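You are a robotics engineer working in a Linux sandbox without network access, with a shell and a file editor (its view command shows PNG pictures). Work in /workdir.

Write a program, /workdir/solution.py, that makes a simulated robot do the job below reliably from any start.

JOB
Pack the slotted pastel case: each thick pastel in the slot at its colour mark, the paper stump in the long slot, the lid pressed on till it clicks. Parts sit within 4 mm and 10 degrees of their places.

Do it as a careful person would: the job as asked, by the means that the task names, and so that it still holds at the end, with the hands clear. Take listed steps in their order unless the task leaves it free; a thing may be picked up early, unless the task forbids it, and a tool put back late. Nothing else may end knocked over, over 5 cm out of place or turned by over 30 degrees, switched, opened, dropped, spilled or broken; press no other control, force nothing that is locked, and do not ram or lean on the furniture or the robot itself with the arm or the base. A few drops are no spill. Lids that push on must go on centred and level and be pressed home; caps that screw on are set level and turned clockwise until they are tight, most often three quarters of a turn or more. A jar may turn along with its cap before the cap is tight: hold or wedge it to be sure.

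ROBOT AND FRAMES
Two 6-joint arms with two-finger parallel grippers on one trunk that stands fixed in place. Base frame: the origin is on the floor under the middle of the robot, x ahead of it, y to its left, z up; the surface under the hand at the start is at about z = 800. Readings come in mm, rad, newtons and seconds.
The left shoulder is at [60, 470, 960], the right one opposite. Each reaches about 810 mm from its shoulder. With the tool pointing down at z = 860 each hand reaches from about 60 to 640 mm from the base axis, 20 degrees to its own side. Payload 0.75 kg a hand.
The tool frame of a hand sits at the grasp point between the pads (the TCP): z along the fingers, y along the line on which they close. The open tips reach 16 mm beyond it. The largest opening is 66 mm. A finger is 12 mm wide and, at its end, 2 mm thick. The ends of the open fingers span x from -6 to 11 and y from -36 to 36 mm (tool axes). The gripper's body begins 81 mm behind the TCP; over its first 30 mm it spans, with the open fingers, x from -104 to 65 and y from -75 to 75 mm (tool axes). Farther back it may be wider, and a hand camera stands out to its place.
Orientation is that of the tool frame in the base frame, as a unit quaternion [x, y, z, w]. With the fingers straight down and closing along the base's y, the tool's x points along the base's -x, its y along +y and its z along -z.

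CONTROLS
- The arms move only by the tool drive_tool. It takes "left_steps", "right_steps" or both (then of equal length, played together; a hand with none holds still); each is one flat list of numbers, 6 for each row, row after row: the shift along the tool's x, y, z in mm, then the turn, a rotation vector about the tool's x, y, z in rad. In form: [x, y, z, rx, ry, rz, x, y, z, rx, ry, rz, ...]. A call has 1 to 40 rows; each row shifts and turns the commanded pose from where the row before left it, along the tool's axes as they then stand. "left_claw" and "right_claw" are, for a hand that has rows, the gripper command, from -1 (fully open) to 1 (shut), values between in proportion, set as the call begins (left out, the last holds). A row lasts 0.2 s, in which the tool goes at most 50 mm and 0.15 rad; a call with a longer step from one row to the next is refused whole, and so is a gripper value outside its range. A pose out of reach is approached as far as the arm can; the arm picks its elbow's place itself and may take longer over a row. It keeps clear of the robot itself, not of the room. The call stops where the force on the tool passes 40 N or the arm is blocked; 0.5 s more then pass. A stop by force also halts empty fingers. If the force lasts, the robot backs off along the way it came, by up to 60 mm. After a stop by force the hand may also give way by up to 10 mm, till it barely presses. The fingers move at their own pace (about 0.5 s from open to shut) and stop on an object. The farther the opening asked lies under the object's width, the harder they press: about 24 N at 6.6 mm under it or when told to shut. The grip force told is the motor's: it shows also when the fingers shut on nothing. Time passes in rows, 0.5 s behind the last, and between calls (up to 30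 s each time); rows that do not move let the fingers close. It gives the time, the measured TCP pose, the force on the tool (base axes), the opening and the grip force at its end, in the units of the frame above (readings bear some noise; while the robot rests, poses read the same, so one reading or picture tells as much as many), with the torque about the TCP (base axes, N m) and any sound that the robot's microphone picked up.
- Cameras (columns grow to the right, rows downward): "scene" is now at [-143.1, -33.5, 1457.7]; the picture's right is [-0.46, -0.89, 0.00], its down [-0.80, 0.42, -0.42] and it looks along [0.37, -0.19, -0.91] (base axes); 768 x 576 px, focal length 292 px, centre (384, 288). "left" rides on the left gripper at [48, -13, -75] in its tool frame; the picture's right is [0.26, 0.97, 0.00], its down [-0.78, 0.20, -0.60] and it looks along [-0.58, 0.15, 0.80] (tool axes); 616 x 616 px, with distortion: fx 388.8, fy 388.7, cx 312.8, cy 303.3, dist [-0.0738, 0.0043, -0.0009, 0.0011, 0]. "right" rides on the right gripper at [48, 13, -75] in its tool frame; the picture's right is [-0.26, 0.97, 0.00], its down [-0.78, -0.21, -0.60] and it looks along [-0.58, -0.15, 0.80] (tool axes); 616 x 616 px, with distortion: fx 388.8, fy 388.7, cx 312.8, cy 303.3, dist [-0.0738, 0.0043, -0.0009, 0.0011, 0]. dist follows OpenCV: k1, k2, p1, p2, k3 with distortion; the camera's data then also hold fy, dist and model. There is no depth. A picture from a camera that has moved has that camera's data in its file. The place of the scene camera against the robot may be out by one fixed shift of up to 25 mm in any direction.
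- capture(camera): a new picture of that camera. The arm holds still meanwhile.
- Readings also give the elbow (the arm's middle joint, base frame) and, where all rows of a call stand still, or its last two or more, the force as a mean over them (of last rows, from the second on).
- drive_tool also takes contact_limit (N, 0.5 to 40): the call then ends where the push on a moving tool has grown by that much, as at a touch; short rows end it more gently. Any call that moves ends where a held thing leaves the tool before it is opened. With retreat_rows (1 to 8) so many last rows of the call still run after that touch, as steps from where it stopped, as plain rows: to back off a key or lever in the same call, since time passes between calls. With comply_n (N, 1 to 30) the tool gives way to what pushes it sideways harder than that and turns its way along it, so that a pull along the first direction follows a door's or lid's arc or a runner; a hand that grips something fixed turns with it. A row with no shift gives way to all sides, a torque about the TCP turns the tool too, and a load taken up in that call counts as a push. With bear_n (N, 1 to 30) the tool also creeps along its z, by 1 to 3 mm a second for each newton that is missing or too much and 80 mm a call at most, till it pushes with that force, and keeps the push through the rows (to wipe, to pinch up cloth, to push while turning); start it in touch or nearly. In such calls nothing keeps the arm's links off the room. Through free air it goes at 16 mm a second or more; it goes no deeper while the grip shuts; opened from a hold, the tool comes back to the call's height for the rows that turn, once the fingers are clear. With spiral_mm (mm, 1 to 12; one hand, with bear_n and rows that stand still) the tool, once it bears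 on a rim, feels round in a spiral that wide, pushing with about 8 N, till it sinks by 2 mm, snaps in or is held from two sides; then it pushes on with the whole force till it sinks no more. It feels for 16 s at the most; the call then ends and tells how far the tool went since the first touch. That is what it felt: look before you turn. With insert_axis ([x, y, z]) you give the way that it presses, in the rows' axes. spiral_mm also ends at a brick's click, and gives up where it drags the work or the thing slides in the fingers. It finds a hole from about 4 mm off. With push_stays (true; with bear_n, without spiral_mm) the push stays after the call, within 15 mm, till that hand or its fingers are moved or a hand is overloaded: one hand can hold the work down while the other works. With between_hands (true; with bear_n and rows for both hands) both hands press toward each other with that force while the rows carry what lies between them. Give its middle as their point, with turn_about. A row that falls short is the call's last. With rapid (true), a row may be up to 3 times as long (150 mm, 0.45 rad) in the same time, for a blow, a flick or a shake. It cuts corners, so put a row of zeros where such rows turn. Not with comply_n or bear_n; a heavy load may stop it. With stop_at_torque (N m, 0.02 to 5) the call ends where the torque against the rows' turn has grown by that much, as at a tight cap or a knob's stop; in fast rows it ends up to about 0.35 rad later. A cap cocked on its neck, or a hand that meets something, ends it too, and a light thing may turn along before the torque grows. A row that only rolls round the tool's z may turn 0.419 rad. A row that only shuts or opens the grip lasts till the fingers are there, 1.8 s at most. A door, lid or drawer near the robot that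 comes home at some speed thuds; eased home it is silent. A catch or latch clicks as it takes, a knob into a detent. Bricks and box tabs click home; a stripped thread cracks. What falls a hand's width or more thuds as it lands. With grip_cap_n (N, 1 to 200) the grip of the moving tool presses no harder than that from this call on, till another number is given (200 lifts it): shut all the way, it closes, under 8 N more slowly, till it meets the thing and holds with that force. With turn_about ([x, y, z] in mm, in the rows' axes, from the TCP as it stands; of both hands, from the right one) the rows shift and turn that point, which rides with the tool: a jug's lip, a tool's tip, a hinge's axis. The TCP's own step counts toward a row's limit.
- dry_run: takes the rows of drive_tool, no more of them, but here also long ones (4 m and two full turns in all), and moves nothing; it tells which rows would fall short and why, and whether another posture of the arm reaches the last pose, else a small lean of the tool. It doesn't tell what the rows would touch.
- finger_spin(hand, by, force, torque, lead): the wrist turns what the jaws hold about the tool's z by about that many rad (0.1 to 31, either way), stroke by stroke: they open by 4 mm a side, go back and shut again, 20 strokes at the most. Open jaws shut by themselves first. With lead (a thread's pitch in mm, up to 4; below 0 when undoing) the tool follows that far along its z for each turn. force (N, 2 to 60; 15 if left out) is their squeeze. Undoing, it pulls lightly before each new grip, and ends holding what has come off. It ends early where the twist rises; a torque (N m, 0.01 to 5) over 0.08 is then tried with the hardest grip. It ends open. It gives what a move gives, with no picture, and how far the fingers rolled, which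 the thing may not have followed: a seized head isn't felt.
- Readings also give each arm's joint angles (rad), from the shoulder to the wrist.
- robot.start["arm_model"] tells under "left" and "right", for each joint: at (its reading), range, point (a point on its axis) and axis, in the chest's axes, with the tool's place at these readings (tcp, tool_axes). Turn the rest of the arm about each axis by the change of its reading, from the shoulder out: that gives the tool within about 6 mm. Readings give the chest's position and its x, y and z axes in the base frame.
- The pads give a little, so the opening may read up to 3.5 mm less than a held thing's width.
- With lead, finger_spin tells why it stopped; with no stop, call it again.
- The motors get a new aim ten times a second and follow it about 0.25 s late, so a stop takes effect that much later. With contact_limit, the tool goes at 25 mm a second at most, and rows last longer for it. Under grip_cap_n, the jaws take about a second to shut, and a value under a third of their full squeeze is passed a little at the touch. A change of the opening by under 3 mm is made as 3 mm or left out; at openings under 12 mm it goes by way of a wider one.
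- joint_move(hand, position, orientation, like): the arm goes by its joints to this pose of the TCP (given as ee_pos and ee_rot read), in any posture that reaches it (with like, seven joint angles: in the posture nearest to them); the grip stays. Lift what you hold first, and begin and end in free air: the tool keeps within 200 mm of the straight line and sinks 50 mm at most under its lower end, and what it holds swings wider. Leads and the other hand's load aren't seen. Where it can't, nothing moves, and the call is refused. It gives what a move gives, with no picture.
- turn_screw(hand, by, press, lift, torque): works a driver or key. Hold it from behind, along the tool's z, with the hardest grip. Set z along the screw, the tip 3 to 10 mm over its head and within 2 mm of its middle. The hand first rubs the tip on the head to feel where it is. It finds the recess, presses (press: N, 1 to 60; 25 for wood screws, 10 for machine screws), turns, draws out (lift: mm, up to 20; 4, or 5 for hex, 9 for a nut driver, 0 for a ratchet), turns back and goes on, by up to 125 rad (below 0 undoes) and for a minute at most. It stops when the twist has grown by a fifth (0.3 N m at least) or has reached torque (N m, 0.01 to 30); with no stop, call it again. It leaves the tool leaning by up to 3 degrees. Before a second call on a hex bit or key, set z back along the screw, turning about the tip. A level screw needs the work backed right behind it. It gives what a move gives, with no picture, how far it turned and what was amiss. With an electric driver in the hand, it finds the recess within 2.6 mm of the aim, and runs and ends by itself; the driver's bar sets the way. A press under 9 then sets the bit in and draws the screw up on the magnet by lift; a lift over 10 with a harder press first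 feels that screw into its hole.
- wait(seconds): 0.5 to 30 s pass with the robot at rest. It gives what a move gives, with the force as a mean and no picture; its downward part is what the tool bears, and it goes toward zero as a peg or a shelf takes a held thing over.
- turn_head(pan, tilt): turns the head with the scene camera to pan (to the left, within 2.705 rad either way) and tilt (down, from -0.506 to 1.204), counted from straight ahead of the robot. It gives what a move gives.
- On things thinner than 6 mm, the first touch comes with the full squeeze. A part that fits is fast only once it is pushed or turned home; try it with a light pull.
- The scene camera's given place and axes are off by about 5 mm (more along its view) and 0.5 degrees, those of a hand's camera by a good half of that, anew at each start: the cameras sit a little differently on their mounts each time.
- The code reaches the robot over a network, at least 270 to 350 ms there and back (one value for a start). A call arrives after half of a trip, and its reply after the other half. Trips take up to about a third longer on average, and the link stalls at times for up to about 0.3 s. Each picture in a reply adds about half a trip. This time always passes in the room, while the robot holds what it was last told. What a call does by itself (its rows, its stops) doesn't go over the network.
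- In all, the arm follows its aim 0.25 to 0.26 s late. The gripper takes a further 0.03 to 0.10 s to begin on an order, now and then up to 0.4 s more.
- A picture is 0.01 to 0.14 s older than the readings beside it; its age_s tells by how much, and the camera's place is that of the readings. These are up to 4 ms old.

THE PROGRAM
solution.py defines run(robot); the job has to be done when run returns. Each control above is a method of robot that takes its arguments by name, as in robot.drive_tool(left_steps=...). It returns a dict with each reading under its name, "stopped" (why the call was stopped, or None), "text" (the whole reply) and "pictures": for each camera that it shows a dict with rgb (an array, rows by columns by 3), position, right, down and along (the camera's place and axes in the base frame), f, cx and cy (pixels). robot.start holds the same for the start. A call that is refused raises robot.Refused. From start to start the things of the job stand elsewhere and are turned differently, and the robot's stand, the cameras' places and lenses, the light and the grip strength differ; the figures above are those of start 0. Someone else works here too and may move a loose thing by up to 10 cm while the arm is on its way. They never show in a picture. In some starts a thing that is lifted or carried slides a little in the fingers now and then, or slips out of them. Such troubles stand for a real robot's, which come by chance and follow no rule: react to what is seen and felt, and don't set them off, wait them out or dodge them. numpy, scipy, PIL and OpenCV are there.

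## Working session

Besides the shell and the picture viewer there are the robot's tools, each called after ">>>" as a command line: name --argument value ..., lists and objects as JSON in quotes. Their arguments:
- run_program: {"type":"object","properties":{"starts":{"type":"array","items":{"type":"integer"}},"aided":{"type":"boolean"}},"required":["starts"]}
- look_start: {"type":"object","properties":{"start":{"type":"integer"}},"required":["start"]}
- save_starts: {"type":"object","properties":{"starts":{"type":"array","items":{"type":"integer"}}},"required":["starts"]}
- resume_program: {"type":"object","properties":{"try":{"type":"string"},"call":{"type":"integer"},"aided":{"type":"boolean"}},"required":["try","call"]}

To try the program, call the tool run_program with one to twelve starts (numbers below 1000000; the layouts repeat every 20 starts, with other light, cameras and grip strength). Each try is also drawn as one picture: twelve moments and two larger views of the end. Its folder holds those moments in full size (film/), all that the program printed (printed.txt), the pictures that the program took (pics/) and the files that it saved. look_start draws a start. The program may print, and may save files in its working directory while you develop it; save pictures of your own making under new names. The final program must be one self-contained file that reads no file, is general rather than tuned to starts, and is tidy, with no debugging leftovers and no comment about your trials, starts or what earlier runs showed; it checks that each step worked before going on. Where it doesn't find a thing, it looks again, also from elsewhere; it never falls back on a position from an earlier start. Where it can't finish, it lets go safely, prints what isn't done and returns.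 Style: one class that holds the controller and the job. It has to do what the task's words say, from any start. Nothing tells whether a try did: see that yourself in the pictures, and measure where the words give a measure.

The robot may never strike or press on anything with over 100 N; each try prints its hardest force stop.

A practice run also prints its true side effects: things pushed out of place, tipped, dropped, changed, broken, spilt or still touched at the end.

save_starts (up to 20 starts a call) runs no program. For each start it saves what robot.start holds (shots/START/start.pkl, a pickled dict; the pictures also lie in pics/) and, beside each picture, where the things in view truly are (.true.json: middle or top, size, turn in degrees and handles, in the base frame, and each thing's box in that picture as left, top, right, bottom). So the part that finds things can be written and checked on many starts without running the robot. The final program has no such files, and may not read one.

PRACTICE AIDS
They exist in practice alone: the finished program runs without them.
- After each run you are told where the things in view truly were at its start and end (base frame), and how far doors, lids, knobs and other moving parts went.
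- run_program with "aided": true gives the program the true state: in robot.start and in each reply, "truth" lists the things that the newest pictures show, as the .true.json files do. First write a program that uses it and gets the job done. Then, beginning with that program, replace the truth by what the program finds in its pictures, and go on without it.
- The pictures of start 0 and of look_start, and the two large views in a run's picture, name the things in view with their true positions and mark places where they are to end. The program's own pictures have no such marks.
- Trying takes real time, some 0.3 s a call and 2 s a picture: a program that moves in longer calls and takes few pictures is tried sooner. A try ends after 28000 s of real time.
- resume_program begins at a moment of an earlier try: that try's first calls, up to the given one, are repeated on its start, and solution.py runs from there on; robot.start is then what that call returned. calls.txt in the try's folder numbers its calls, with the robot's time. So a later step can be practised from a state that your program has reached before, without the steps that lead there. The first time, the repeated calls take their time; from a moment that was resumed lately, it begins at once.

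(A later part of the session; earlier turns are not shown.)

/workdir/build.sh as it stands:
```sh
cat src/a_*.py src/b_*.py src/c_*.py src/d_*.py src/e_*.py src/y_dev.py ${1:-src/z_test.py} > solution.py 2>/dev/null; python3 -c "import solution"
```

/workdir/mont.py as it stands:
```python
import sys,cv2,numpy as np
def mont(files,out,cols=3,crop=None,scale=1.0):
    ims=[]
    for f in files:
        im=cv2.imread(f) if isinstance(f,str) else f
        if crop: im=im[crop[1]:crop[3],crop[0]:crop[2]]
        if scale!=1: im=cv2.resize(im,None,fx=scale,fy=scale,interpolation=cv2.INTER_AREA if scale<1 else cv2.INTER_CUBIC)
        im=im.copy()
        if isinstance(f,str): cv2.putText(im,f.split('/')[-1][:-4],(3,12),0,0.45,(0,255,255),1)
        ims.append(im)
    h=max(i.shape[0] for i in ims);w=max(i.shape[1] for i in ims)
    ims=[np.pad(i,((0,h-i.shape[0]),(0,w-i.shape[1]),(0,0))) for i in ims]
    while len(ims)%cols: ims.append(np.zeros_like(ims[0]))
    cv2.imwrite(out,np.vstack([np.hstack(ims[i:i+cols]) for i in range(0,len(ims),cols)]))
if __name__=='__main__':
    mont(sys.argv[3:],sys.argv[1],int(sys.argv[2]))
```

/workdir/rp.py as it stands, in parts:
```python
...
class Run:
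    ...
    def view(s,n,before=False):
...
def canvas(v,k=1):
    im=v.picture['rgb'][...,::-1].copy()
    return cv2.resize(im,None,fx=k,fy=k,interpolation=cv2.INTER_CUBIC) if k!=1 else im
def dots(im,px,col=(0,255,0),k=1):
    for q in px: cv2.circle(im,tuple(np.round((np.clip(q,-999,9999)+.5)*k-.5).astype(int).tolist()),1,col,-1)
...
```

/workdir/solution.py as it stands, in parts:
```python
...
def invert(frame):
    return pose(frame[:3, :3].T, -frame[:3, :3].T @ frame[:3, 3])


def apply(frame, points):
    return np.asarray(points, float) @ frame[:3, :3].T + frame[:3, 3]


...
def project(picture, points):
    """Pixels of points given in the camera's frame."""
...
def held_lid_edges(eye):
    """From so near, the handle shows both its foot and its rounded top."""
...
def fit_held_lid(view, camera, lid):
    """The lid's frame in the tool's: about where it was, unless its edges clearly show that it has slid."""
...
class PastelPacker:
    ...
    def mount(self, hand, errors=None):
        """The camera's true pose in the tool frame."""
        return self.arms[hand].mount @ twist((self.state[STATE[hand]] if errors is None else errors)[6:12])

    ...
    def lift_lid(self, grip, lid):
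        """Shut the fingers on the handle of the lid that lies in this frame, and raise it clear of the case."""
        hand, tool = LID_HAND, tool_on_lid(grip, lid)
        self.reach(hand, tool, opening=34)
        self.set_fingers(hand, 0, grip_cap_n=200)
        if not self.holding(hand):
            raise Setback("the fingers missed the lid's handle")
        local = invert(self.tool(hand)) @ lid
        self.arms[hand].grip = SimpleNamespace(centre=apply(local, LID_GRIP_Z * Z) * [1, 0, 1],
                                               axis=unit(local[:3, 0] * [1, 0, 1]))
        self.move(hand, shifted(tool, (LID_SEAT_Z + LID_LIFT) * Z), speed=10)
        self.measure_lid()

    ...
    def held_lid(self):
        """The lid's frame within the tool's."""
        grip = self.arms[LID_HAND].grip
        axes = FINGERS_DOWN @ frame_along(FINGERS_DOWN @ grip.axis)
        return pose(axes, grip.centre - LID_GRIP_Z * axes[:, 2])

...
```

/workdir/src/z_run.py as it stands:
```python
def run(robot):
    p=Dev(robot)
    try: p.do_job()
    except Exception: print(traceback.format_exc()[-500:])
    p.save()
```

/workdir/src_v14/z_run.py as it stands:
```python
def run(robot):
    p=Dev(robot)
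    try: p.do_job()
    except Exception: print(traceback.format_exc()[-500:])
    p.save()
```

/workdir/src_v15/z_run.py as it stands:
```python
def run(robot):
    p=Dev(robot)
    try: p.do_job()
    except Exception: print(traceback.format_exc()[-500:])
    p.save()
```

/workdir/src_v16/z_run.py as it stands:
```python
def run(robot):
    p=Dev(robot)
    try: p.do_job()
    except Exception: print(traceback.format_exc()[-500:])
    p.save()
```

View /workdir/pics/m.png

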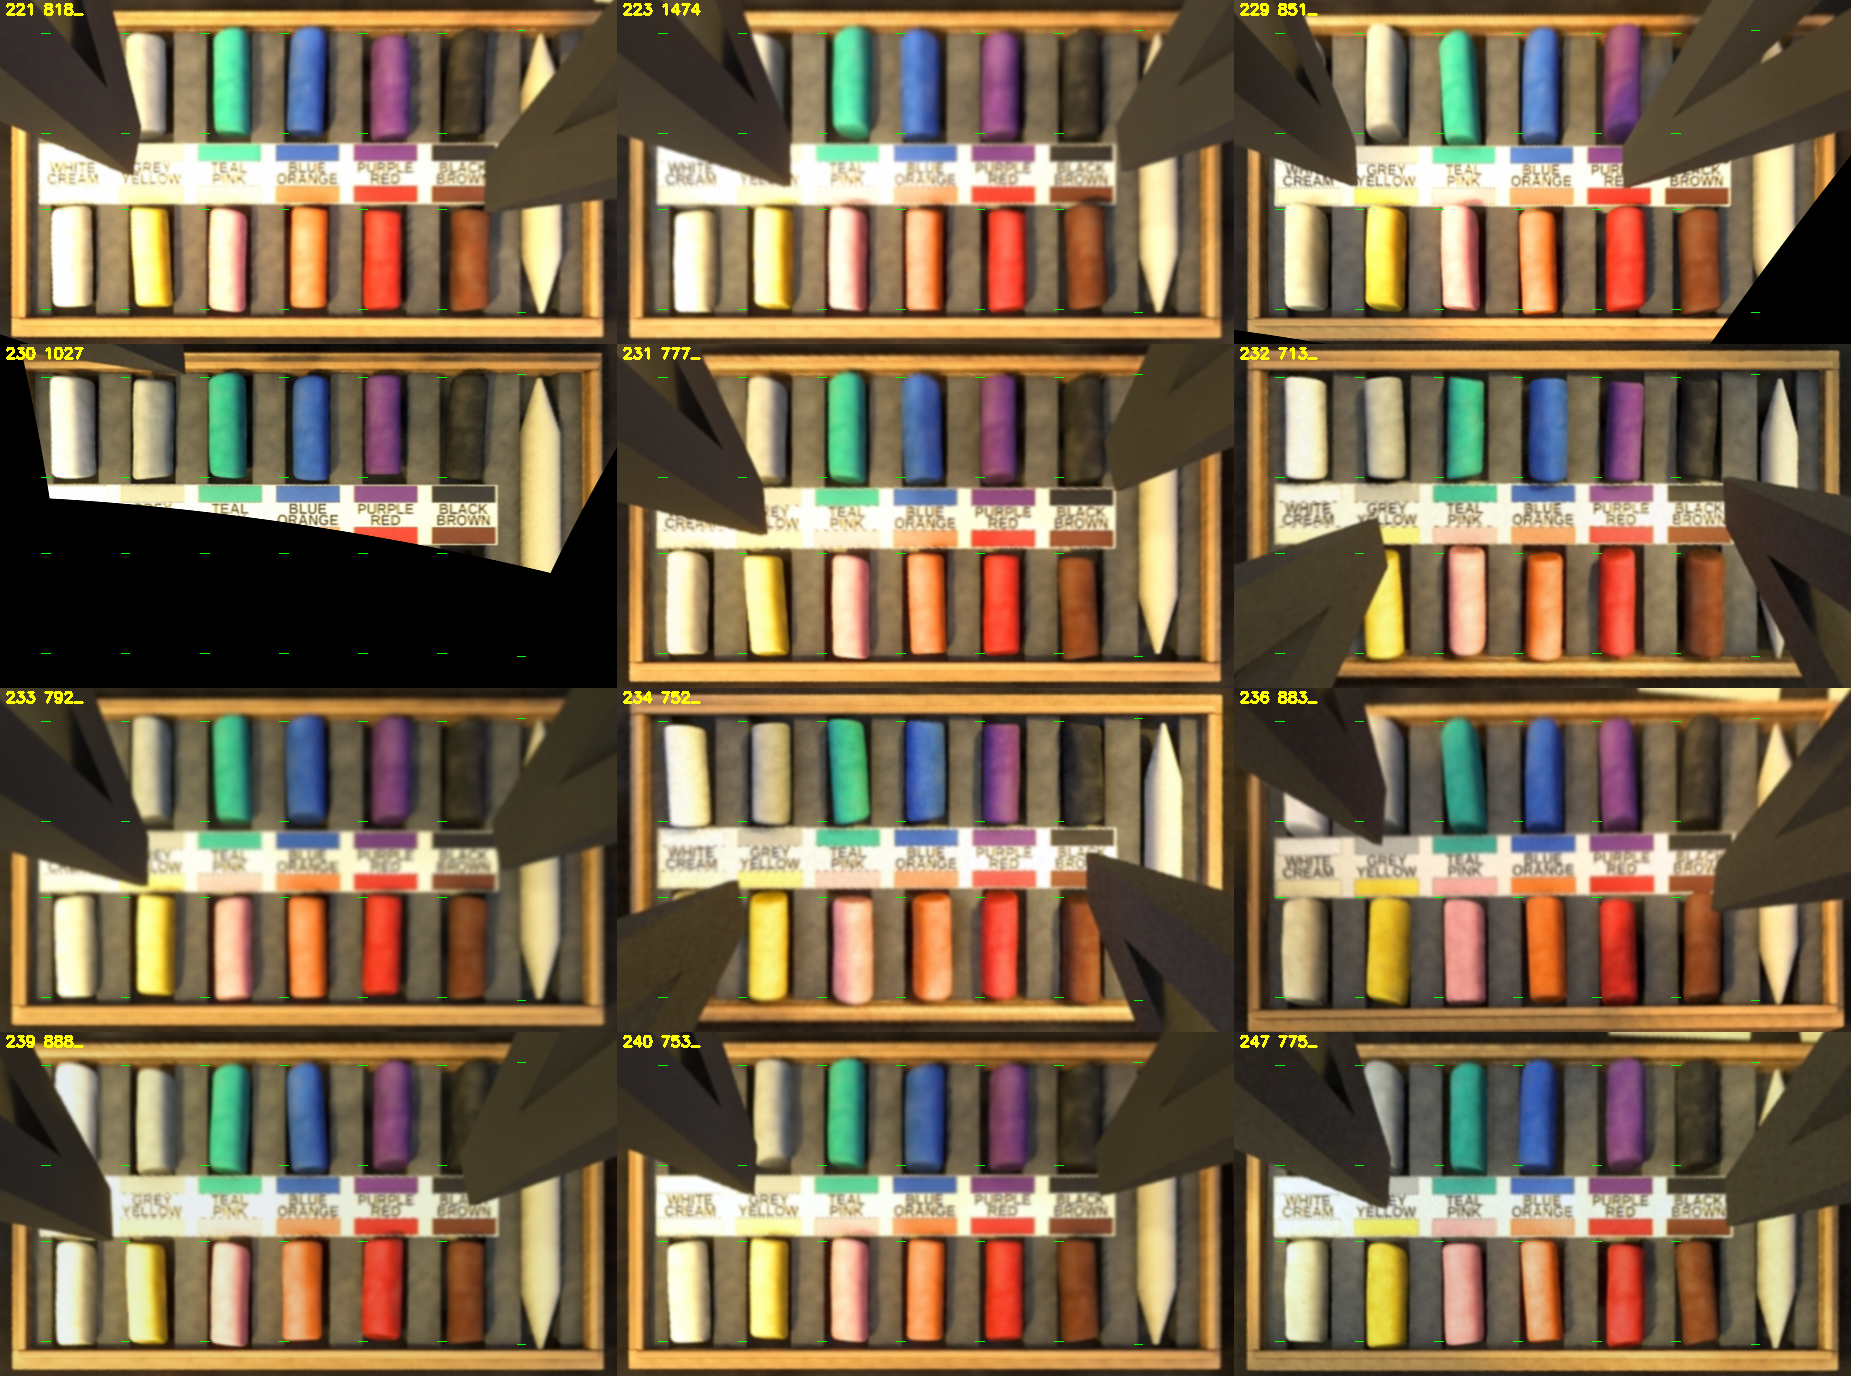

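View /workdir/runs/018_start223/film.png

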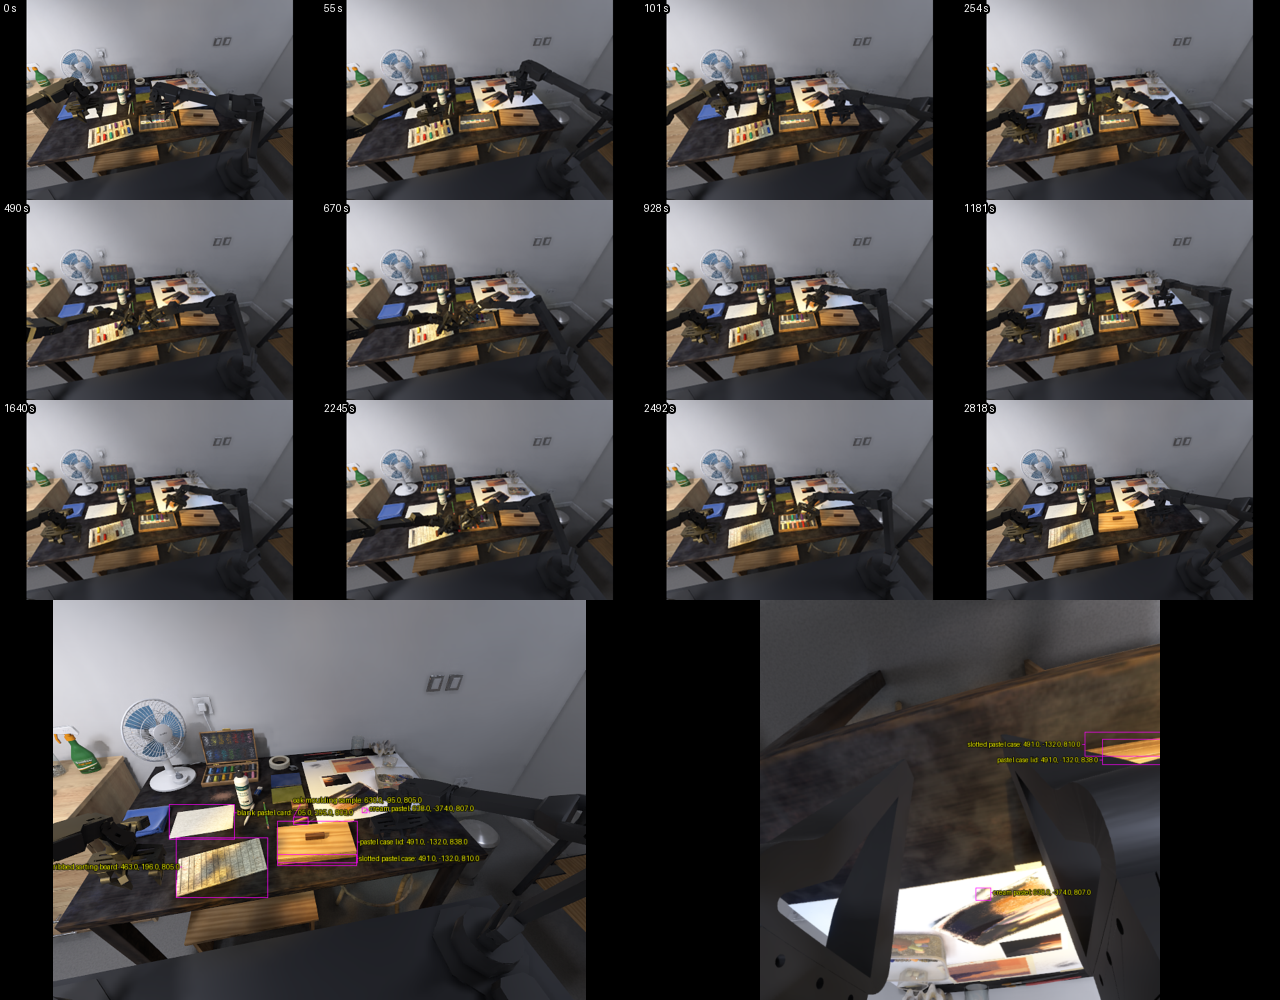

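```bash
cd /workdir && head -3 runs/018_start223/calls.txt | cut -c1-300; ls runs/018_start223; cat > t107.py <<'EOF'
from rp import *
import sys,glob
d=sys.argv[1]; a,b=int(sys.argv[2]),int(sys.argv[3])
fs=sorted(glob.glob(d+'/pics/*.png'),key=lambda f:int(os.path.basename(f).split('_')[0]))
out=[]
for f in fs:
    n=int(os.path.basename(f).split('_')[0])
    if a<=n<=b:
        j=json.load(open(f[:-4]+'.json')); j=j.get('camera',j) if isinstance(j.get('camera'),dict) else j
        p=np.array(j['position']); out.append(f"{n}{os.path.basename(f).split('_')[1][0]}({p[0]:.0f},{p[1]:.0f},{p[2]-800:.0f})")
print(' '.join(out))
EOF
python t107.py runs/018_start223 330 900
```

```text
1 2.1 s drive_tool
2 5.2 s drive_tool
3 5.6 s capture
calls.txt
film
film.png
pics
printed.txt
solution.py
341r(456,-125,134) 344l(477,147,133) 346l(477,147,123) 355l(477,147,130) 357l(380,60,119) 359r(369,-104,149) 361r(371,-86,133) 376r(475,-159,133) 378r(477,-160,123) 387r(476,-161,144) 389r(488,-216,157) 391r(491,-174,170) 393r(456,-138,148) 396l(445,62,124) 398l(451,57,114) 413l(454,56,121) 415l(353,58,147) 417r(410,-101,170) 419r(402,-78,159) 434r(493,-196,136) 436r(505,-199,134) 438r(510,-197,129) 456r(511,-201,135) 458r(487,-252,160) 460r(493,-206,171) 462r(466,-166,153) 467r(424,-131,246) 469r(426,-242,183) 471r(429,-169,188) 473r(423,-116,183) 475r(410,-62,178) 478r(469,-100,154) 480r(481,-165,168) 482r(501,-236,186) 484r(487,-251,162) 486r(494,-206,173) 488r(464,-165,154) 491l(411,168,252) 493l(348,60,251) 495l(426,88,248) 497l(474,103,238) 500l(513,251,243) 502l(450,243,250) 504l(350,244,255) 506l(390,254,156) 508l(406,301,170) 511l(391,351,161) 514r(424,-128,246) 516r(349,-66,243) 518r(421,-87,234) 520r(470,-109,196) 522r(502,-245,230) 524r(460,-224,254) 526r(369,-216,254) 530l(413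,-2,122) 532l(453,28,144) 534l(470,40,150) 536l(445,18,129) 538l(457,15,121) 543r(423,-129,249) 545r(430,-220,186) 547r(434,-148,191) 549r(433,-85,186) 551r(423,-36,183) 553r(480,-73,170) 555r(496,-140,180) 557r(509,-212,184) 560r(486,-251,161) 562r(494,-206,172) 564r(464,-165,154) 567l(413,165,252) 569l(336,92,254) 571l(411,120,246) 573l(457,141,221) 575l(503,284,248) 577l(442,274,253) 579l(341,277,256) 582l(506,68,99) 584l(535,110,115) 586l(557,134,130) 588l(492,59,100) 590l(521,100,118) 592l(545,122,128) 595r(425,-129,249) 597r(368,-22,251) 599r(431,-54,235) 601r(476,-79,213) 603r(510,-214,234) 605r(471,-192,255) 607r(380,-186,256) 611l(502,67,98) 613l(534,108,118) 615l(555,131,128) 617l(412,169,250) 619l(339,248,255) 621l(441,244,254) 623l(493,256,244) 625l(526,422,254) 627l(438,426,252) 629l(340,428,257) 633r(426,-425,252) 635r(368,-314,253) 637r(469,-317,253) 639r(530,-322,249) 641r(541,-499,248) 643r(467,-495,247) 645r(367,-494,252) 647r(439,-472,174) 649r(453,-426,183) 651r(435,-377,168) 653r(436,-496,171) 656r(448,-446,182) 658r(430,-398,167) 660r(438,-484,172) 662r(451,-434,183) 664r(433,-388,165) 667l(507,98,77) 669l(512,66,71) 685r(421,-127,247) 687r(427,-232,187) 689r(430,-160,186) 691r(428,-95,185) 694r(411,-51,174) 696r(477,-82,169) 698r(490,-149,170) 700r(504,-224,187) 702r(487,-251,160) 704r(495,-206,172) 706r(465,-164,153) 709l(410,167,249) 711l(341,77,252) 713l(415,100,244) 715l(462,122,222) 717l(508,263,248) 719l(445,255,254) 721l(343,257,253) 725r(423,-130,247) 727r(352,-49,244) 729r(425,-73,239) 731r(470,-94,209) 733r(504,-227,231) 735r(461,-208,252) 737r(375,-200,252) 739r(411,-212,164) 741r(426,-164,171) 743r(403,-119,153) 745r(408,-249,161) 747r(422,-201,171) 749r(405,-153,155) 751r(415,-177,160) 754r(428,-129,172) 756r(394,-92,152) 758r(494,-90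,166) 760r(470,-78,154) 762r(430,-46,134) 764r(415,-106,162) 766r(414,-74,171) 768r(377,-42,152) 770r(409,-143,160) 772r(420,-98,172) 774r(382,-68,150) 777l(410,167,250) 779l(344,228,252) 781l(442,223,253) 783l(493,241,246) 785l(530,405,253) 787l(445,408,251) 789l(343,408,255) 792l(311,219,153) 794l(329,268,165) 796l(314,316,156) 798l(515,182,122) 800l(544,226,142) 802l(562,260,146) 805r(426,-422,247) 807r(358,-331,252) 809r(459,-332,254) 811r(521,-339,245) 813r(535,-512,244) 815r(457,-509,250) 817r(356,-507,250) 819r(450,-322,156) 821r(462,-275,165) 823r(442,-228,148) 826r(440,-472,175) 828r(453,-424,182) 830r(435,-376,168) 832r(437,-482,172) 834r(452,-434,180) 836r(433,-385,167) 838r(507,-346,154) 840r(521,-296,163) 842r(504,-248,148) 844r(443,-280,132) 846r(444,-268,119) 862r(425,-122,251) 864r(424,-240,184) 866r(426,-171,189) 868r(424,-111,182) 870r(413,-63,177) 872r(471,-100,158) 874r(484,-165,172) 876r(504,-234,186) 879r(485,-250,162) 881r(495,-206,172) 883r(464,-163,154) 886l(409,166,250) 888l(350,60,251) 890l(425,83,247) 892l(467,110,230) 894l(514,248,250) 896l(452,239,250) 898l(351,242,253) 900l(385,253,156)
```

```bash
cd /workdir && cat > mm.py <<'EOF'
import sys,glob
from mont import mont
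d=sorted(glob.glob(f'runs/*start{sys.argv[1]}'))[-1]
fs=[glob.glob(f'{d}/pics/{int(n):03d}_*.png')[0] for n in sys.argv[4:]]
mont(fs,'pics/m.png',int(sys.argv[2]),scale=float(sys.argv[3]))
EOF
python mm.py 223 4 .72 436 438 456 458 460 462 467 484 516 520 530 532
```

```text
(no output)
```

View /workdir/pics/m.png

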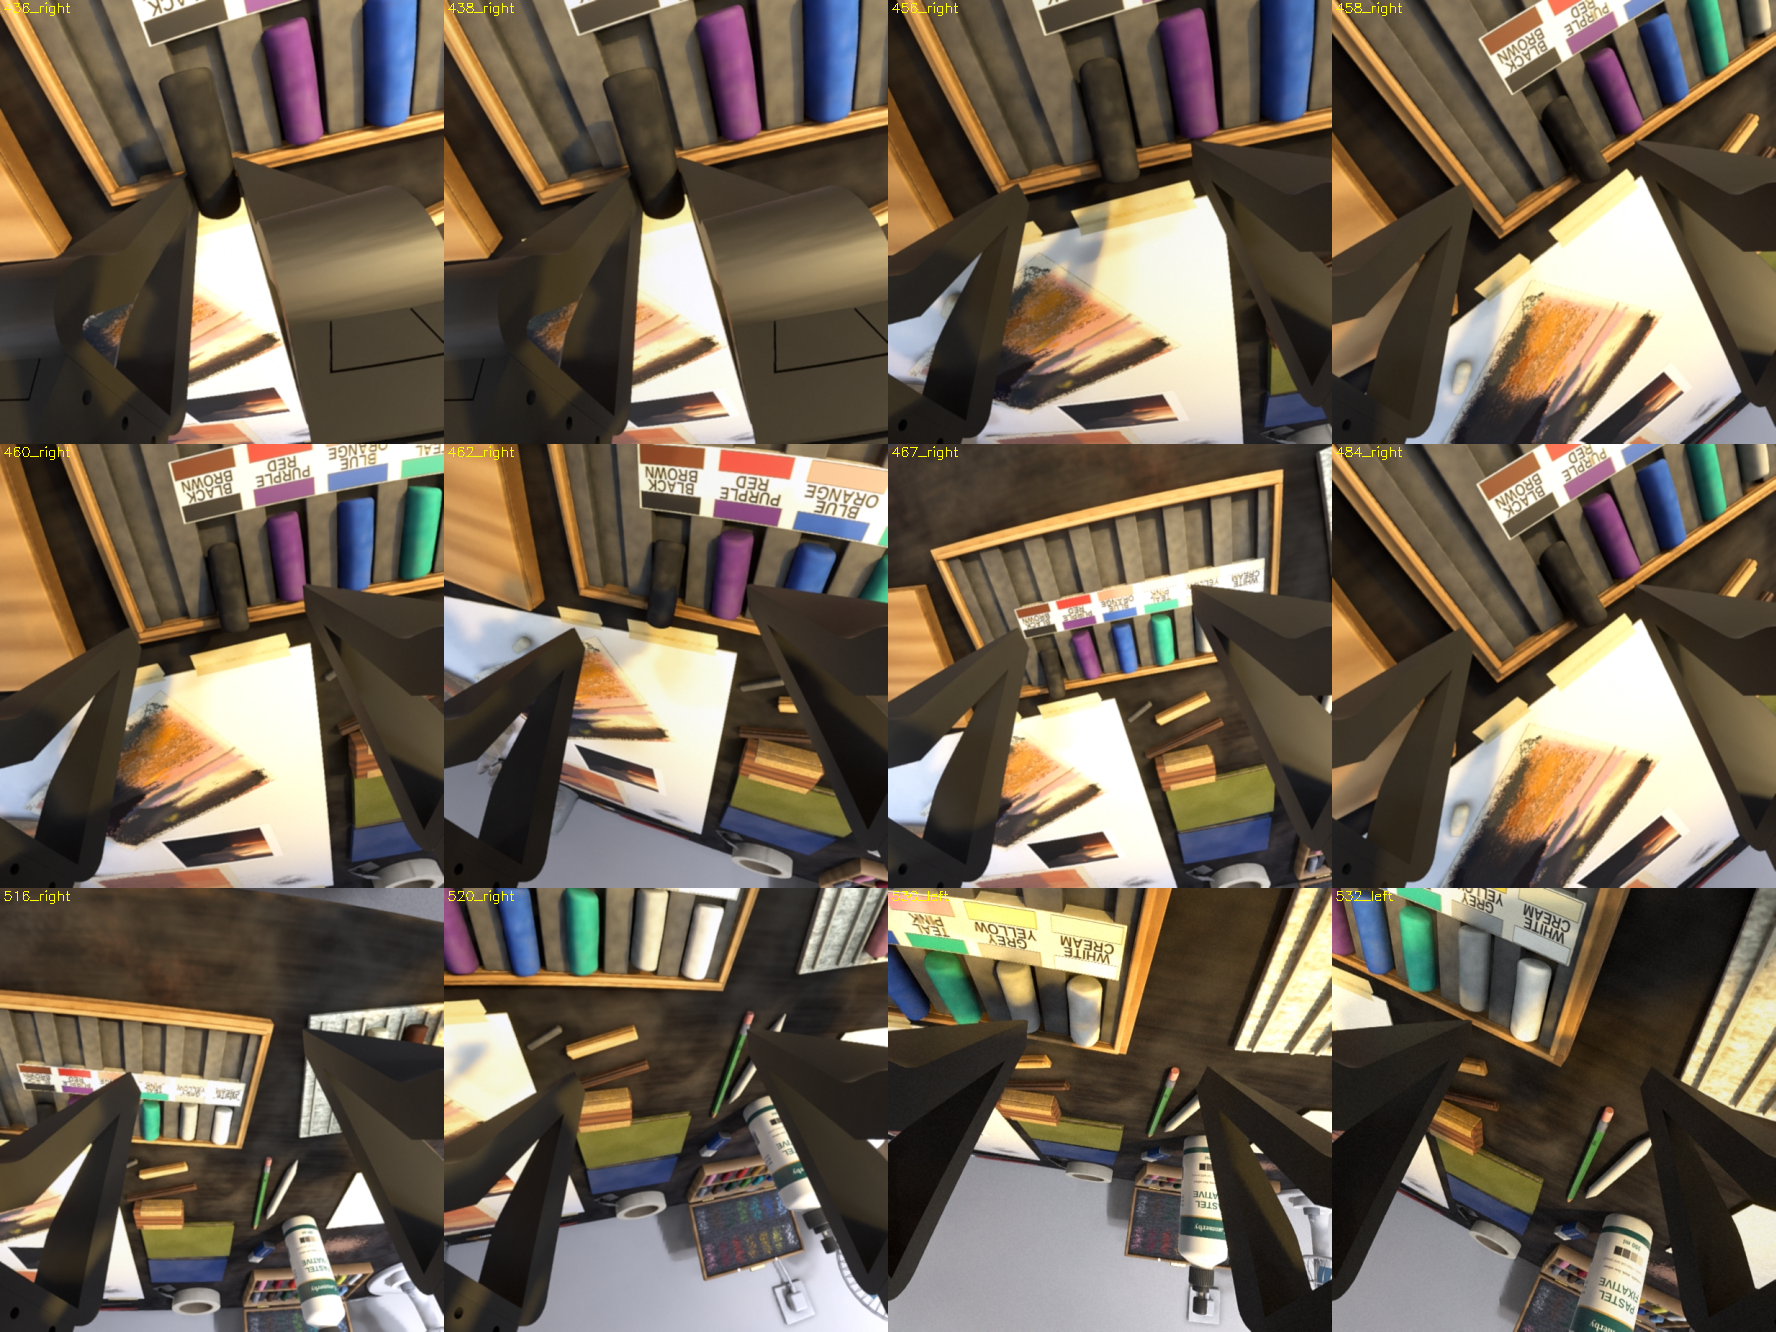

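```bash
cd /workdir && cp solution.py final_v16.py && ./build.sh src/z_run.py && python mm.py 223 4 .72 415 417 419 434 536 538 584 667 669 844 846 862 && python t107.py runs/018_start223 900 1150
```

```text
900l(385,253,156) 902l(402,301,168) 904l(388,351,160) 907r(422,-128,246) 909r(347,-63,244) 911r(422,-87,232) 913r(469,-108,200) 916r(501,-244,230) 918r(459,-221,252) 920r(369,-213,255) 922r(496,-251,174) 924r(503,-206,179) 926r(468,-167,159) 928r(484,-197,144) 930r(482,-195,133) 942r(484,-193,143) 944r(483,-195,142) 946r(483,-196,122) 954r(483,-196,147) 957l(411,95,136) 959l(410,94,123) 962l(408,94,124) 976l(402,94,131) 978l(382,63,141) 981l(414,1,131) 983l(417,2,122) 1000r(421,-128,249) 1002r(431,-219,184) 1004r(433,-148,187) 1006r(434,-84,184) 1008r(421,-34,186) 1010r(482,-73,166) 1012r(495,-139,180) 1014r(510,-212,182) 1016r(418,-65,161) 1018r(408,-46,164) 1020r(370,-18,144) 1024l(413,167,252) 1026l(340,94,252) 1028l(412,119,245) 1030l(457,141,218) 1032l(503,281,247) 1034l(441,274,251) 1036l(340,279,253) 1038l(455,263,135) 1040l(458,262,126) 1053l(457,262,135) 1055l(378,60,118) 1057r(367,-99,150) 1059r(374,-86,135) 1071r(406,-47,135) 1073r(403,-47,121) 1085r(404,-46,147) 1087r(416,-103,159) 1089r(414,-69,169) 1091r(378,-39,150) 1094l(463,105,135) 1096l(458,104,123) 1108l(458,107,132) 1110l(354,65,116) 1112r(387,-101,144) 1114r(390,-81,133) 1126r(427,-85,136) 1128r(428,-83,122) 1139r(428,-81,149) 1142l(357,244,136) 1144l(360,248,123)
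```

View /workdir/pics/m.png

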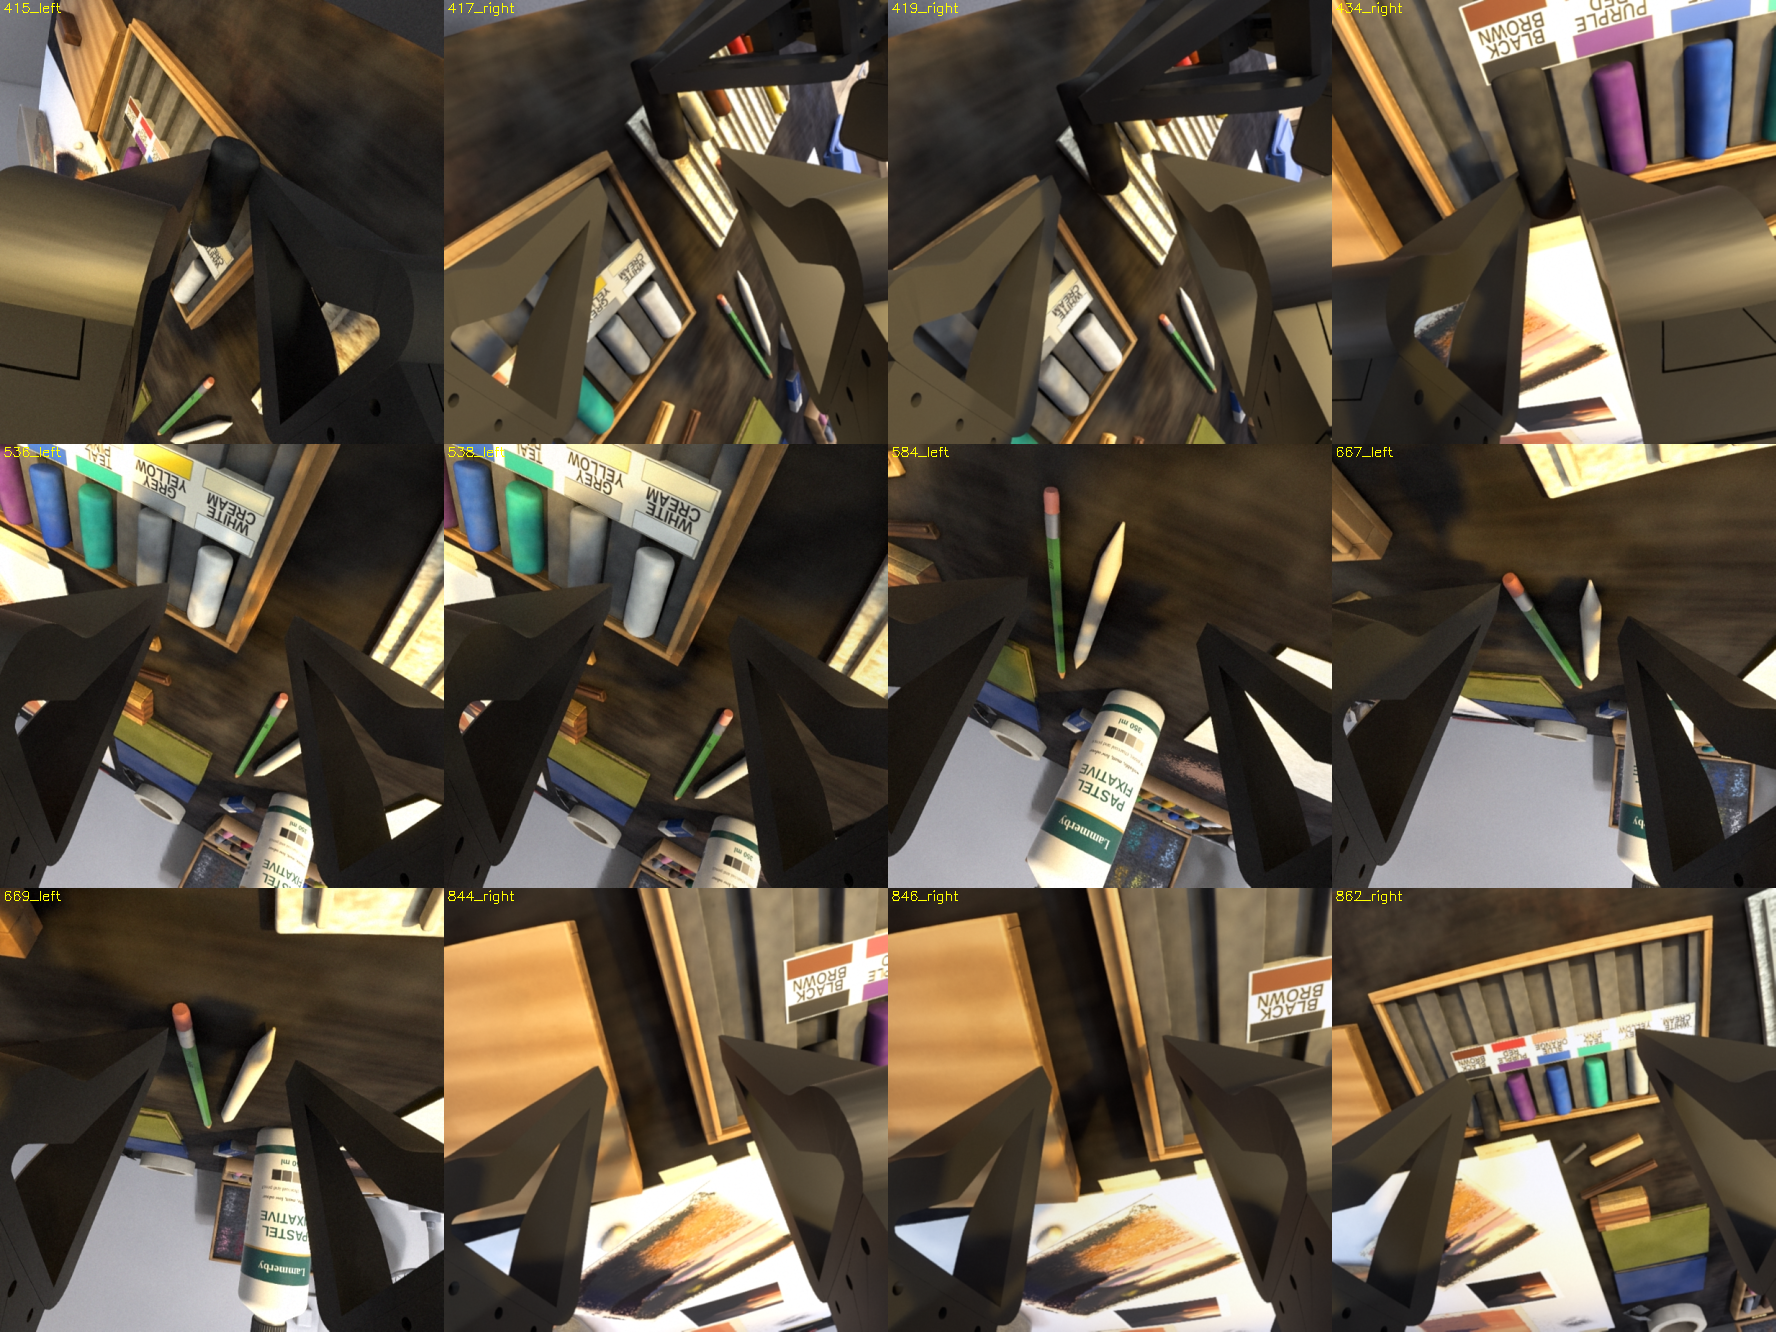

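>>> run_program --starts '[223,230,236]' --aided true

```text
start 223: the program ran to its end; ended at 1854 s after 1066 calls; force stops 0; side effects: none; picture: runs/019_start223/film.png
truly, at the start (base frame, mm): slotted pastel case middle [491.0, -133.0, 810.0], turned -93.0 degrees; thick cream pastel middle [443.0, 114.0, 814.0], turned 11.0 degrees; thick yellow pastel middle [486.0, 282.0, 814.0], turned 11.0 degrees; thick pink pastel middle [515.0, 128.0, 814.0], turned 11.0 degrees; thick orange pastel middle [414.0, 268.0, 814.0], turned 11.0 degrees; thick red pastel middle [421.0, 229.0, 814.0], turned 11.0 degrees; thick brown pastel middle [435.0, 153.0, 814.0], turned 11.0 degrees; thick white pastel middle [500.0, 205.0, 814.0], turned 11.0 degrees; thick grey pastel middle [493.0, 243.0, 814.0], turned 11.0 degrees; thick teal pastel middle [428.0, 191.0, 814.0], turned 11.0 degrees; thick blue pastel middle [450.0, 76.0, 814.0], turned 11.0 degrees; thick purple pastel middle [508.0, 166.0, 814.0], turned 11.0 degrees; thick black pastel middle [522.0, 90.0, 814.0], turned 11.0 degrees; thick paper stump middle [442.0, 315.0, 814.0], turned 11.0 degrees; pastel case lid middle [479.0, -444.0, 821.0], turned -101.0 degrees; ribbed sorting board middle [464.0, 198.0, 805.0], turned -79.0 degrees
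truly, at the end (base frame, mm): slotted pastel case middle [491.0, -133.0, 810.0], turned -93.0 degrees; thick cream pastel middle [459.0, -23.0, 817.0], turned -4.0 degrees; thick yellow pastel middle [456.0, -57.0, 817.0], turned -4.0 degrees; thick pink pastel middle [454.0, -95.0, 817.0], turned -4.0 degrees; thick orange pastel middle [451.0, -130.0, 817.0], turned -2.0 degrees; thick red pastel middle [448.0, -167.0, 817.0], turned -3.0 degrees; thick brown pastel middle [446.0, -202.0, 818.0], turned -3.0 degrees; thick paper stump middle [486.0, -239.0, 817.0], turned -3.0 degrees; pastel case lid middle [491.0, -133.0, 838.0], turned -93.0 degrees; ribbed sorting board middle [474.0, 201.0, 805.0], turned -84.0 degrees; cream pastel middle [638.0, -374.0, 807.0], turned -52.0 degrees; blank pastel card middle [705.0, 295.0, 803.0], turned -88.0 degrees; oak moulding sample middle [630.0, -95.0, 805.0], turned 108.0 degrees
!! 201 stopped in row 6 (right hand): the held thing left the tool; the commanded pose is now the measured one
Setback: the right arm was stopped: stopped in row 6 (right hand): the held thing left the tool; the commanded pose is now the measured one.
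The case is packed and shut.
cpu 170 pics 228 clock 1853

start 230: the program ran to its end; ended at 1453 s after 861 calls; force stops 1, the hardest at 46 N; side effects: none; picture: runs/019_start230/film.png
truly, at the start (base frame, mm): slotted pastel case middle [435.0, -138.0, 810.0], turned -97.0 degrees; thick cream pastel middle [342.0, 110.0, 814.0], turned -2.0 degrees; thick yellow pastel middle [421.0, 263.0, 814.0], turned -2.0 degrees; thick pink pastel middle [416.0, 107.0, 814.0], turned -2.0 degrees; thick orange pastel middle [348.0, 266.0, 814.0], turned -2.0 degrees; thick red pastel middle [346.0, 227.0, 814.0], turned -2.0 degrees; thick brown pastel middle [343.0, 149.0, 814.0], turned -2.0 degrees; thick white pastel middle [498.0, 111.0, 808.0], turned 85.0 degrees; thick grey pastel middle [420.0, 224.0, 814.0], turned -2.0 degrees; thick teal pastel middle [344.0, 188.0, 814.0], turned -2.0 degrees; thick blue pastel middle [340.0, 71.0, 814.0], turned -2.0 degrees; thick purple pastel middle [417.0, 146.0, 814.0], turned -2.0 degrees; thick black pastel middle [414.0, 68.0, 814.0], turned -2.0 degrees; thick paper stump middle [386.0, 306.0, 814.0], turned -2.0 degrees; pastel case lid middle [402.0, -463.0, 821.0], turned -87.0 degrees; ribbed sorting board middle [381.0, 187.0, 805.0], turned -92.0 degrees
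truly, at the end (base frame, mm): slotted pastel case middle [438.0, -136.0, 810.0], turned -96.0 degrees; thick cream pastel middle [409.0, -23.0, 817.0], turned -7.0 degrees; thick yellow pastel middle [405.0, -61.0, 817.0], turned -2.0 degrees; thick red pastel middle [394.0, -166.0, 817.0], turned -6.0 degrees; thick brown pastel middle [388.0, -203.0, 818.0], turned -2.0 degrees; pastel case lid middle [438.0, -136.0, 838.0], turned -96.0 degrees; ribbed sorting board middle [384.0, 184.0, 805.0], turned -92.0 degrees; cream pastel middle [588.0, -374.0, 807.0], turned -52.0 degrees; blank pastel card middle [655.0, 295.0, 803.0], turned -88.0 degrees; oak moulding sample middle [580.0, -95.0, 805.0], turned 108.0 degrees; sunset painting middle [681.0, -352.0, 808.0], turned -63.0 degrees; walnut moulding sample middle [626.0, -99.0, 805.0], turned 108.0 degrees; microfibre cloth middle [680.0, 523.0, 811.0], its own corners [[598.0, 601.0, 803.0], [596.0, 590.0, 809.0], [584.0, 584.0, 812.0], [605.0, 602.0, 820.0]], 27% lying open; blending stump middle [625.0, 71.0, 805.0], turned -6.0 degrees; sanding block middle [672.0, -104.0, 810.0], turned -89.0 degrees
!! 122 stopped in row 2 (left hand): the held thing left the tool; the commanded pose is now the measured one
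!! 196 stopped in row 3 (right hand): the force on the tool passed its limit at 46 N (the readings are from after the
The case is packed and shut.
cpu 143 pics 196 clock 1453

start 236: the program ran to its end; ended at 1726 s after 994 calls; force stops 0; side effects: none; picture: runs/019_start236/film.png
truly, at the start (base frame, mm): slotted pastel case middle [534.0, -44.0, 810.0], turned -83.0 degrees; thick cream pastel middle [470.0, 204.0, 814.0], turned 2.0 degrees; thick yellow pastel middle [600.0, 314.0, 808.0], turned 90.0 degrees; thick pink pastel middle [544.0, 207.0, 814.0], turned 2.0 degrees; thick orange pastel middle [466.0, 360.0, 814.0], turned 2.0 degrees; thick red pastel middle [467.0, 321.0, 814.0], turned 2.0 degrees; thick brown pastel middle [469.0, 243.0, 814.0], turned 2.0 degrees; thick white pastel middle [541.0, 285.0, 814.0], turned 2.0 degrees; thick grey pastel middle [541.0, 324.0, 814.0], turned 2.0 degrees; thick teal pastel middle [468.0, 282.0, 814.0], turned 2.0 degrees; thick blue pastel middle [471.0, 165.0, 814.0], turned 2.0 degrees; thick purple pastel middle [543.0, 245.0, 814.0], turned 2.0 degrees; thick black pastel middle [545.0, 168.0, 814.0], turned 2.0 degrees; thick paper stump middle [501.0, 402.0, 814.0], turned 2.0 degrees; pastel case lid middle [547.0, -356.0, 821.0], turned -92.0 degrees; graphite stick middle [671.0, -41.0, 803.0], turned 122.0 degrees
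truly, at the end (base frame, mm): slotted pastel case middle [535.0, -42.0, 810.0], turned -83.0 degrees; pastel case lid middle [535.0, -42.0, 838.0], turned -83.0 degrees; ribbed sorting board middle [506.0, 280.0, 805.0], turned -88.0 degrees; cream pastel middle [688.0, -274.0, 807.0], turned -52.0 degrees
!! 47 stopped in row 2 (left hand): the held thing left the tool; the commanded pose is now the measured one
Setback: the lid does not show as it should in the fingers.
Setback: the lid does not show as it should in the fingers.
The case is packed and shut.
cpu 183 pics 242 clock 1726
```

```bash
cd /workdir && grep -n "black" -A3 runs/019_start223/events.txt | cut -c1-150 | head -24; grep -B4 -A2 recover runs/019_start223/events.txt | cut -c1-150; echo; tail -22 runs/019_start236/events.txt | cut -c1-150; cat > t108.py <<'EOF'
from rp import *
import solution as S
r=Run('019_start236'); p=r.p; ims=[]
orig=S.fit_edges
for e in r.log:
    if e['tag']==('measure_lid',):
        v=r.view(e['n']); p.arms['right'].grip=SimpleNamespace(**e['grips']['right']); lid=p.held_lid(); fits=[]
        S.fit_edges=lambda *a,**k:(fits.append(orig(*a,**k)),fits[-1])[1]
        res=fit_held_lid(v,p.mount('right'),lid)
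        b=max(fits,key=lambda f:f.count-.3*f.surprise+11*(f is fits[0]))
        print(e['n'],res is not None,fits[0].count,b.count,b.shown,b.value*[1,1,1,57,57,57])
        im=canvas(v); dots(im,project(v.picture,apply(invert(b.camera),held_lid_edges(b.camera[:3,3]).points))); cv2.putText(im,str(e['n']),(5,25),0,.8,(0,255,255),2); ims.append(im)
ims=(ims+[0*ims[0]]*6)[:6]
cv2.imwrite('pics/m.png',cv2.resize(np.vstack([np.hstack(ims[:3]),np.hstack(ims[3:6])]),None,fx=.85,fy=.85))
EOF
OMP_NUM_THREADS=1 timeout 500 python t108.py
```

```text
1:[33 t142] examine black [524.7  90.8 811. ] 0.36 -> 0.36 4.2 [38. 42. 49. 46.] [-64.  -2. -23. -33.]
2-[33 t142] stock 13 [('stump', 0.53, 2.5)] 0
3-[33 t142] transfer white case lr lift 2.5 8.6 pitch 0 20
4-[45 t240] slot doubt white [0.3, 0.2] True
--
10:[84 t589] transfer black case lr lift 3.4 5.2 pitch 10 0
11:[85 t597] aim black None
12-[86 t614] fingers left 21 26.2
13-[89 t644] moved board [ 5.5  6.4 -4.2] 50 55
14-[93 t700] transfer cream case lr lift 2.5 6.1 pitch 0 10
[178 t1528] slide red -2.25
[187 t1576] offsets whi-0.8 gre-0.8 tea-0.8 blu+0.5 pur-0.5 bla+0.0 cre+3.5 yel+0.5 pin+0.5 ora-1.0 red-1.2 bro+1.8 stu+0.2
[187 t1576] slide cream 3.5
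[196 t1631] offsets whi-1.0 gre-0.8 tea-0.8 blu+0.5 pur-0.5 bla+0.2 cre+1.2 yel+0.5 pin+0.5 ora-1.0 red-1.2 bro+1.8 stu+0.5
[201 t1670] recover 29.8 0.0
[210 t1702] offsets whi-0.8 gre-0.5 tea-0.5 blu+0.5 pur-0.5 bla+0.2 cre+1.5 yel+1.0 pin+1.0 ora-0.5 red-0.8 bro+2.2 stu+0.2
[210 t1702] stock 13 [] 13

[166 t1180] slid right [-4.6 -0.7  0.3] -2
[176 t1221] offsets whi+1.8 gre+3.0 tea+1.2 blu-1.8 pur-1.2 bla-0.2 cre-0.5 yel-1.5 pin+3.0 ora-2.8 red-1.5 bro+0.5 stu+0.0
[176 t1221] slide grey 3.0
[177 t1266] slide pink 3.0
[178 t1300] slide orange -2.75
[187 t1344] offsets whi+1.8 gre+0.2 tea+1.5 blu-1.8 pur-1.2 bla-0.2 cre-0.5 yel-1.5 pin-0.2 ora+0.0 red-1.5 bro-0.2 stu-0.5
[193 t1389] recover 27.6 15.5
[201 t1428] offsets whi+2.2 gre+0.0 tea+1.5 blu-1.8 pur-1.2 bla-0.2 cre+0.5 yel-1.2 pin+1.0 ora+0.8 red-1.2 bro-0.5 stu+0.0
[201 t1428] stock 13 [] 13
[201 t1428] slide white 2.25
[202 t1462] fingers left 0 0.0
[210 t1490] offsets whi+2.8 gre+0.2 tea+1.2 blu-1.5 pur-1.2 bla-0.2 cre-0.2 yel-1.5 pin-0.5 ora+0.0 red-1.8 bro-0.2 stu+0.0
[210 t1490] slide white 2.75
[219 t1559] offsets whi+1.2 gre+0.2 tea+1.2 blu-1.5 pur-1.2 bla-0.2 cre-0.5 yel-1.2 pin-0.2 ora+0.2 red-1.5 bro-0.2 stu-0.5
[225 t1596] recover 28.2 15.5
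[233 t1634] offsets whi+0.8 gre+0.0 tea+1.2 blu-1.2 pur-1.5 bla+0.0 cre+0.0 yel-1.8 pin+0.2 ora+0.8 red-1.5 bro+0.0 stu-0.2
[233 t1634] stock 13 [] 13
[239 t1674] lid [-1.8 -0.   0.1] [-0. -0. -0.]
[240 t1680] lid [-0.1  0.  -0.1] [-0.  -0.1 -0.1]
[242 t1692] lid [0.  0.1 0. ] [-0.   0.1 -0. ]
[242 t1710] heard snap
[242 t1712] press 0.0 [ 0.3  0.8 10.7] [ 1.7  3.  -1. ] [-12.1, -11.7, 19.2]
193 False 26 26 55 [ 1.  -0.2  0.6 -0.1 -0.   0. ]
225 False 27 27 56 [ 1.1 -0.   0.3 -0.1  0.1  0. ]
239 True 32 32 57 [ 1.4 -0.   1.1 -0.2 -0.   0. ]
240 True 39 39 57 [-0.   0.   0.1 -0.2 -0.1  0.1]
242 True 43 43 57 [ 0.   0.1 -0.  -0.2  0.1  0.1]
```

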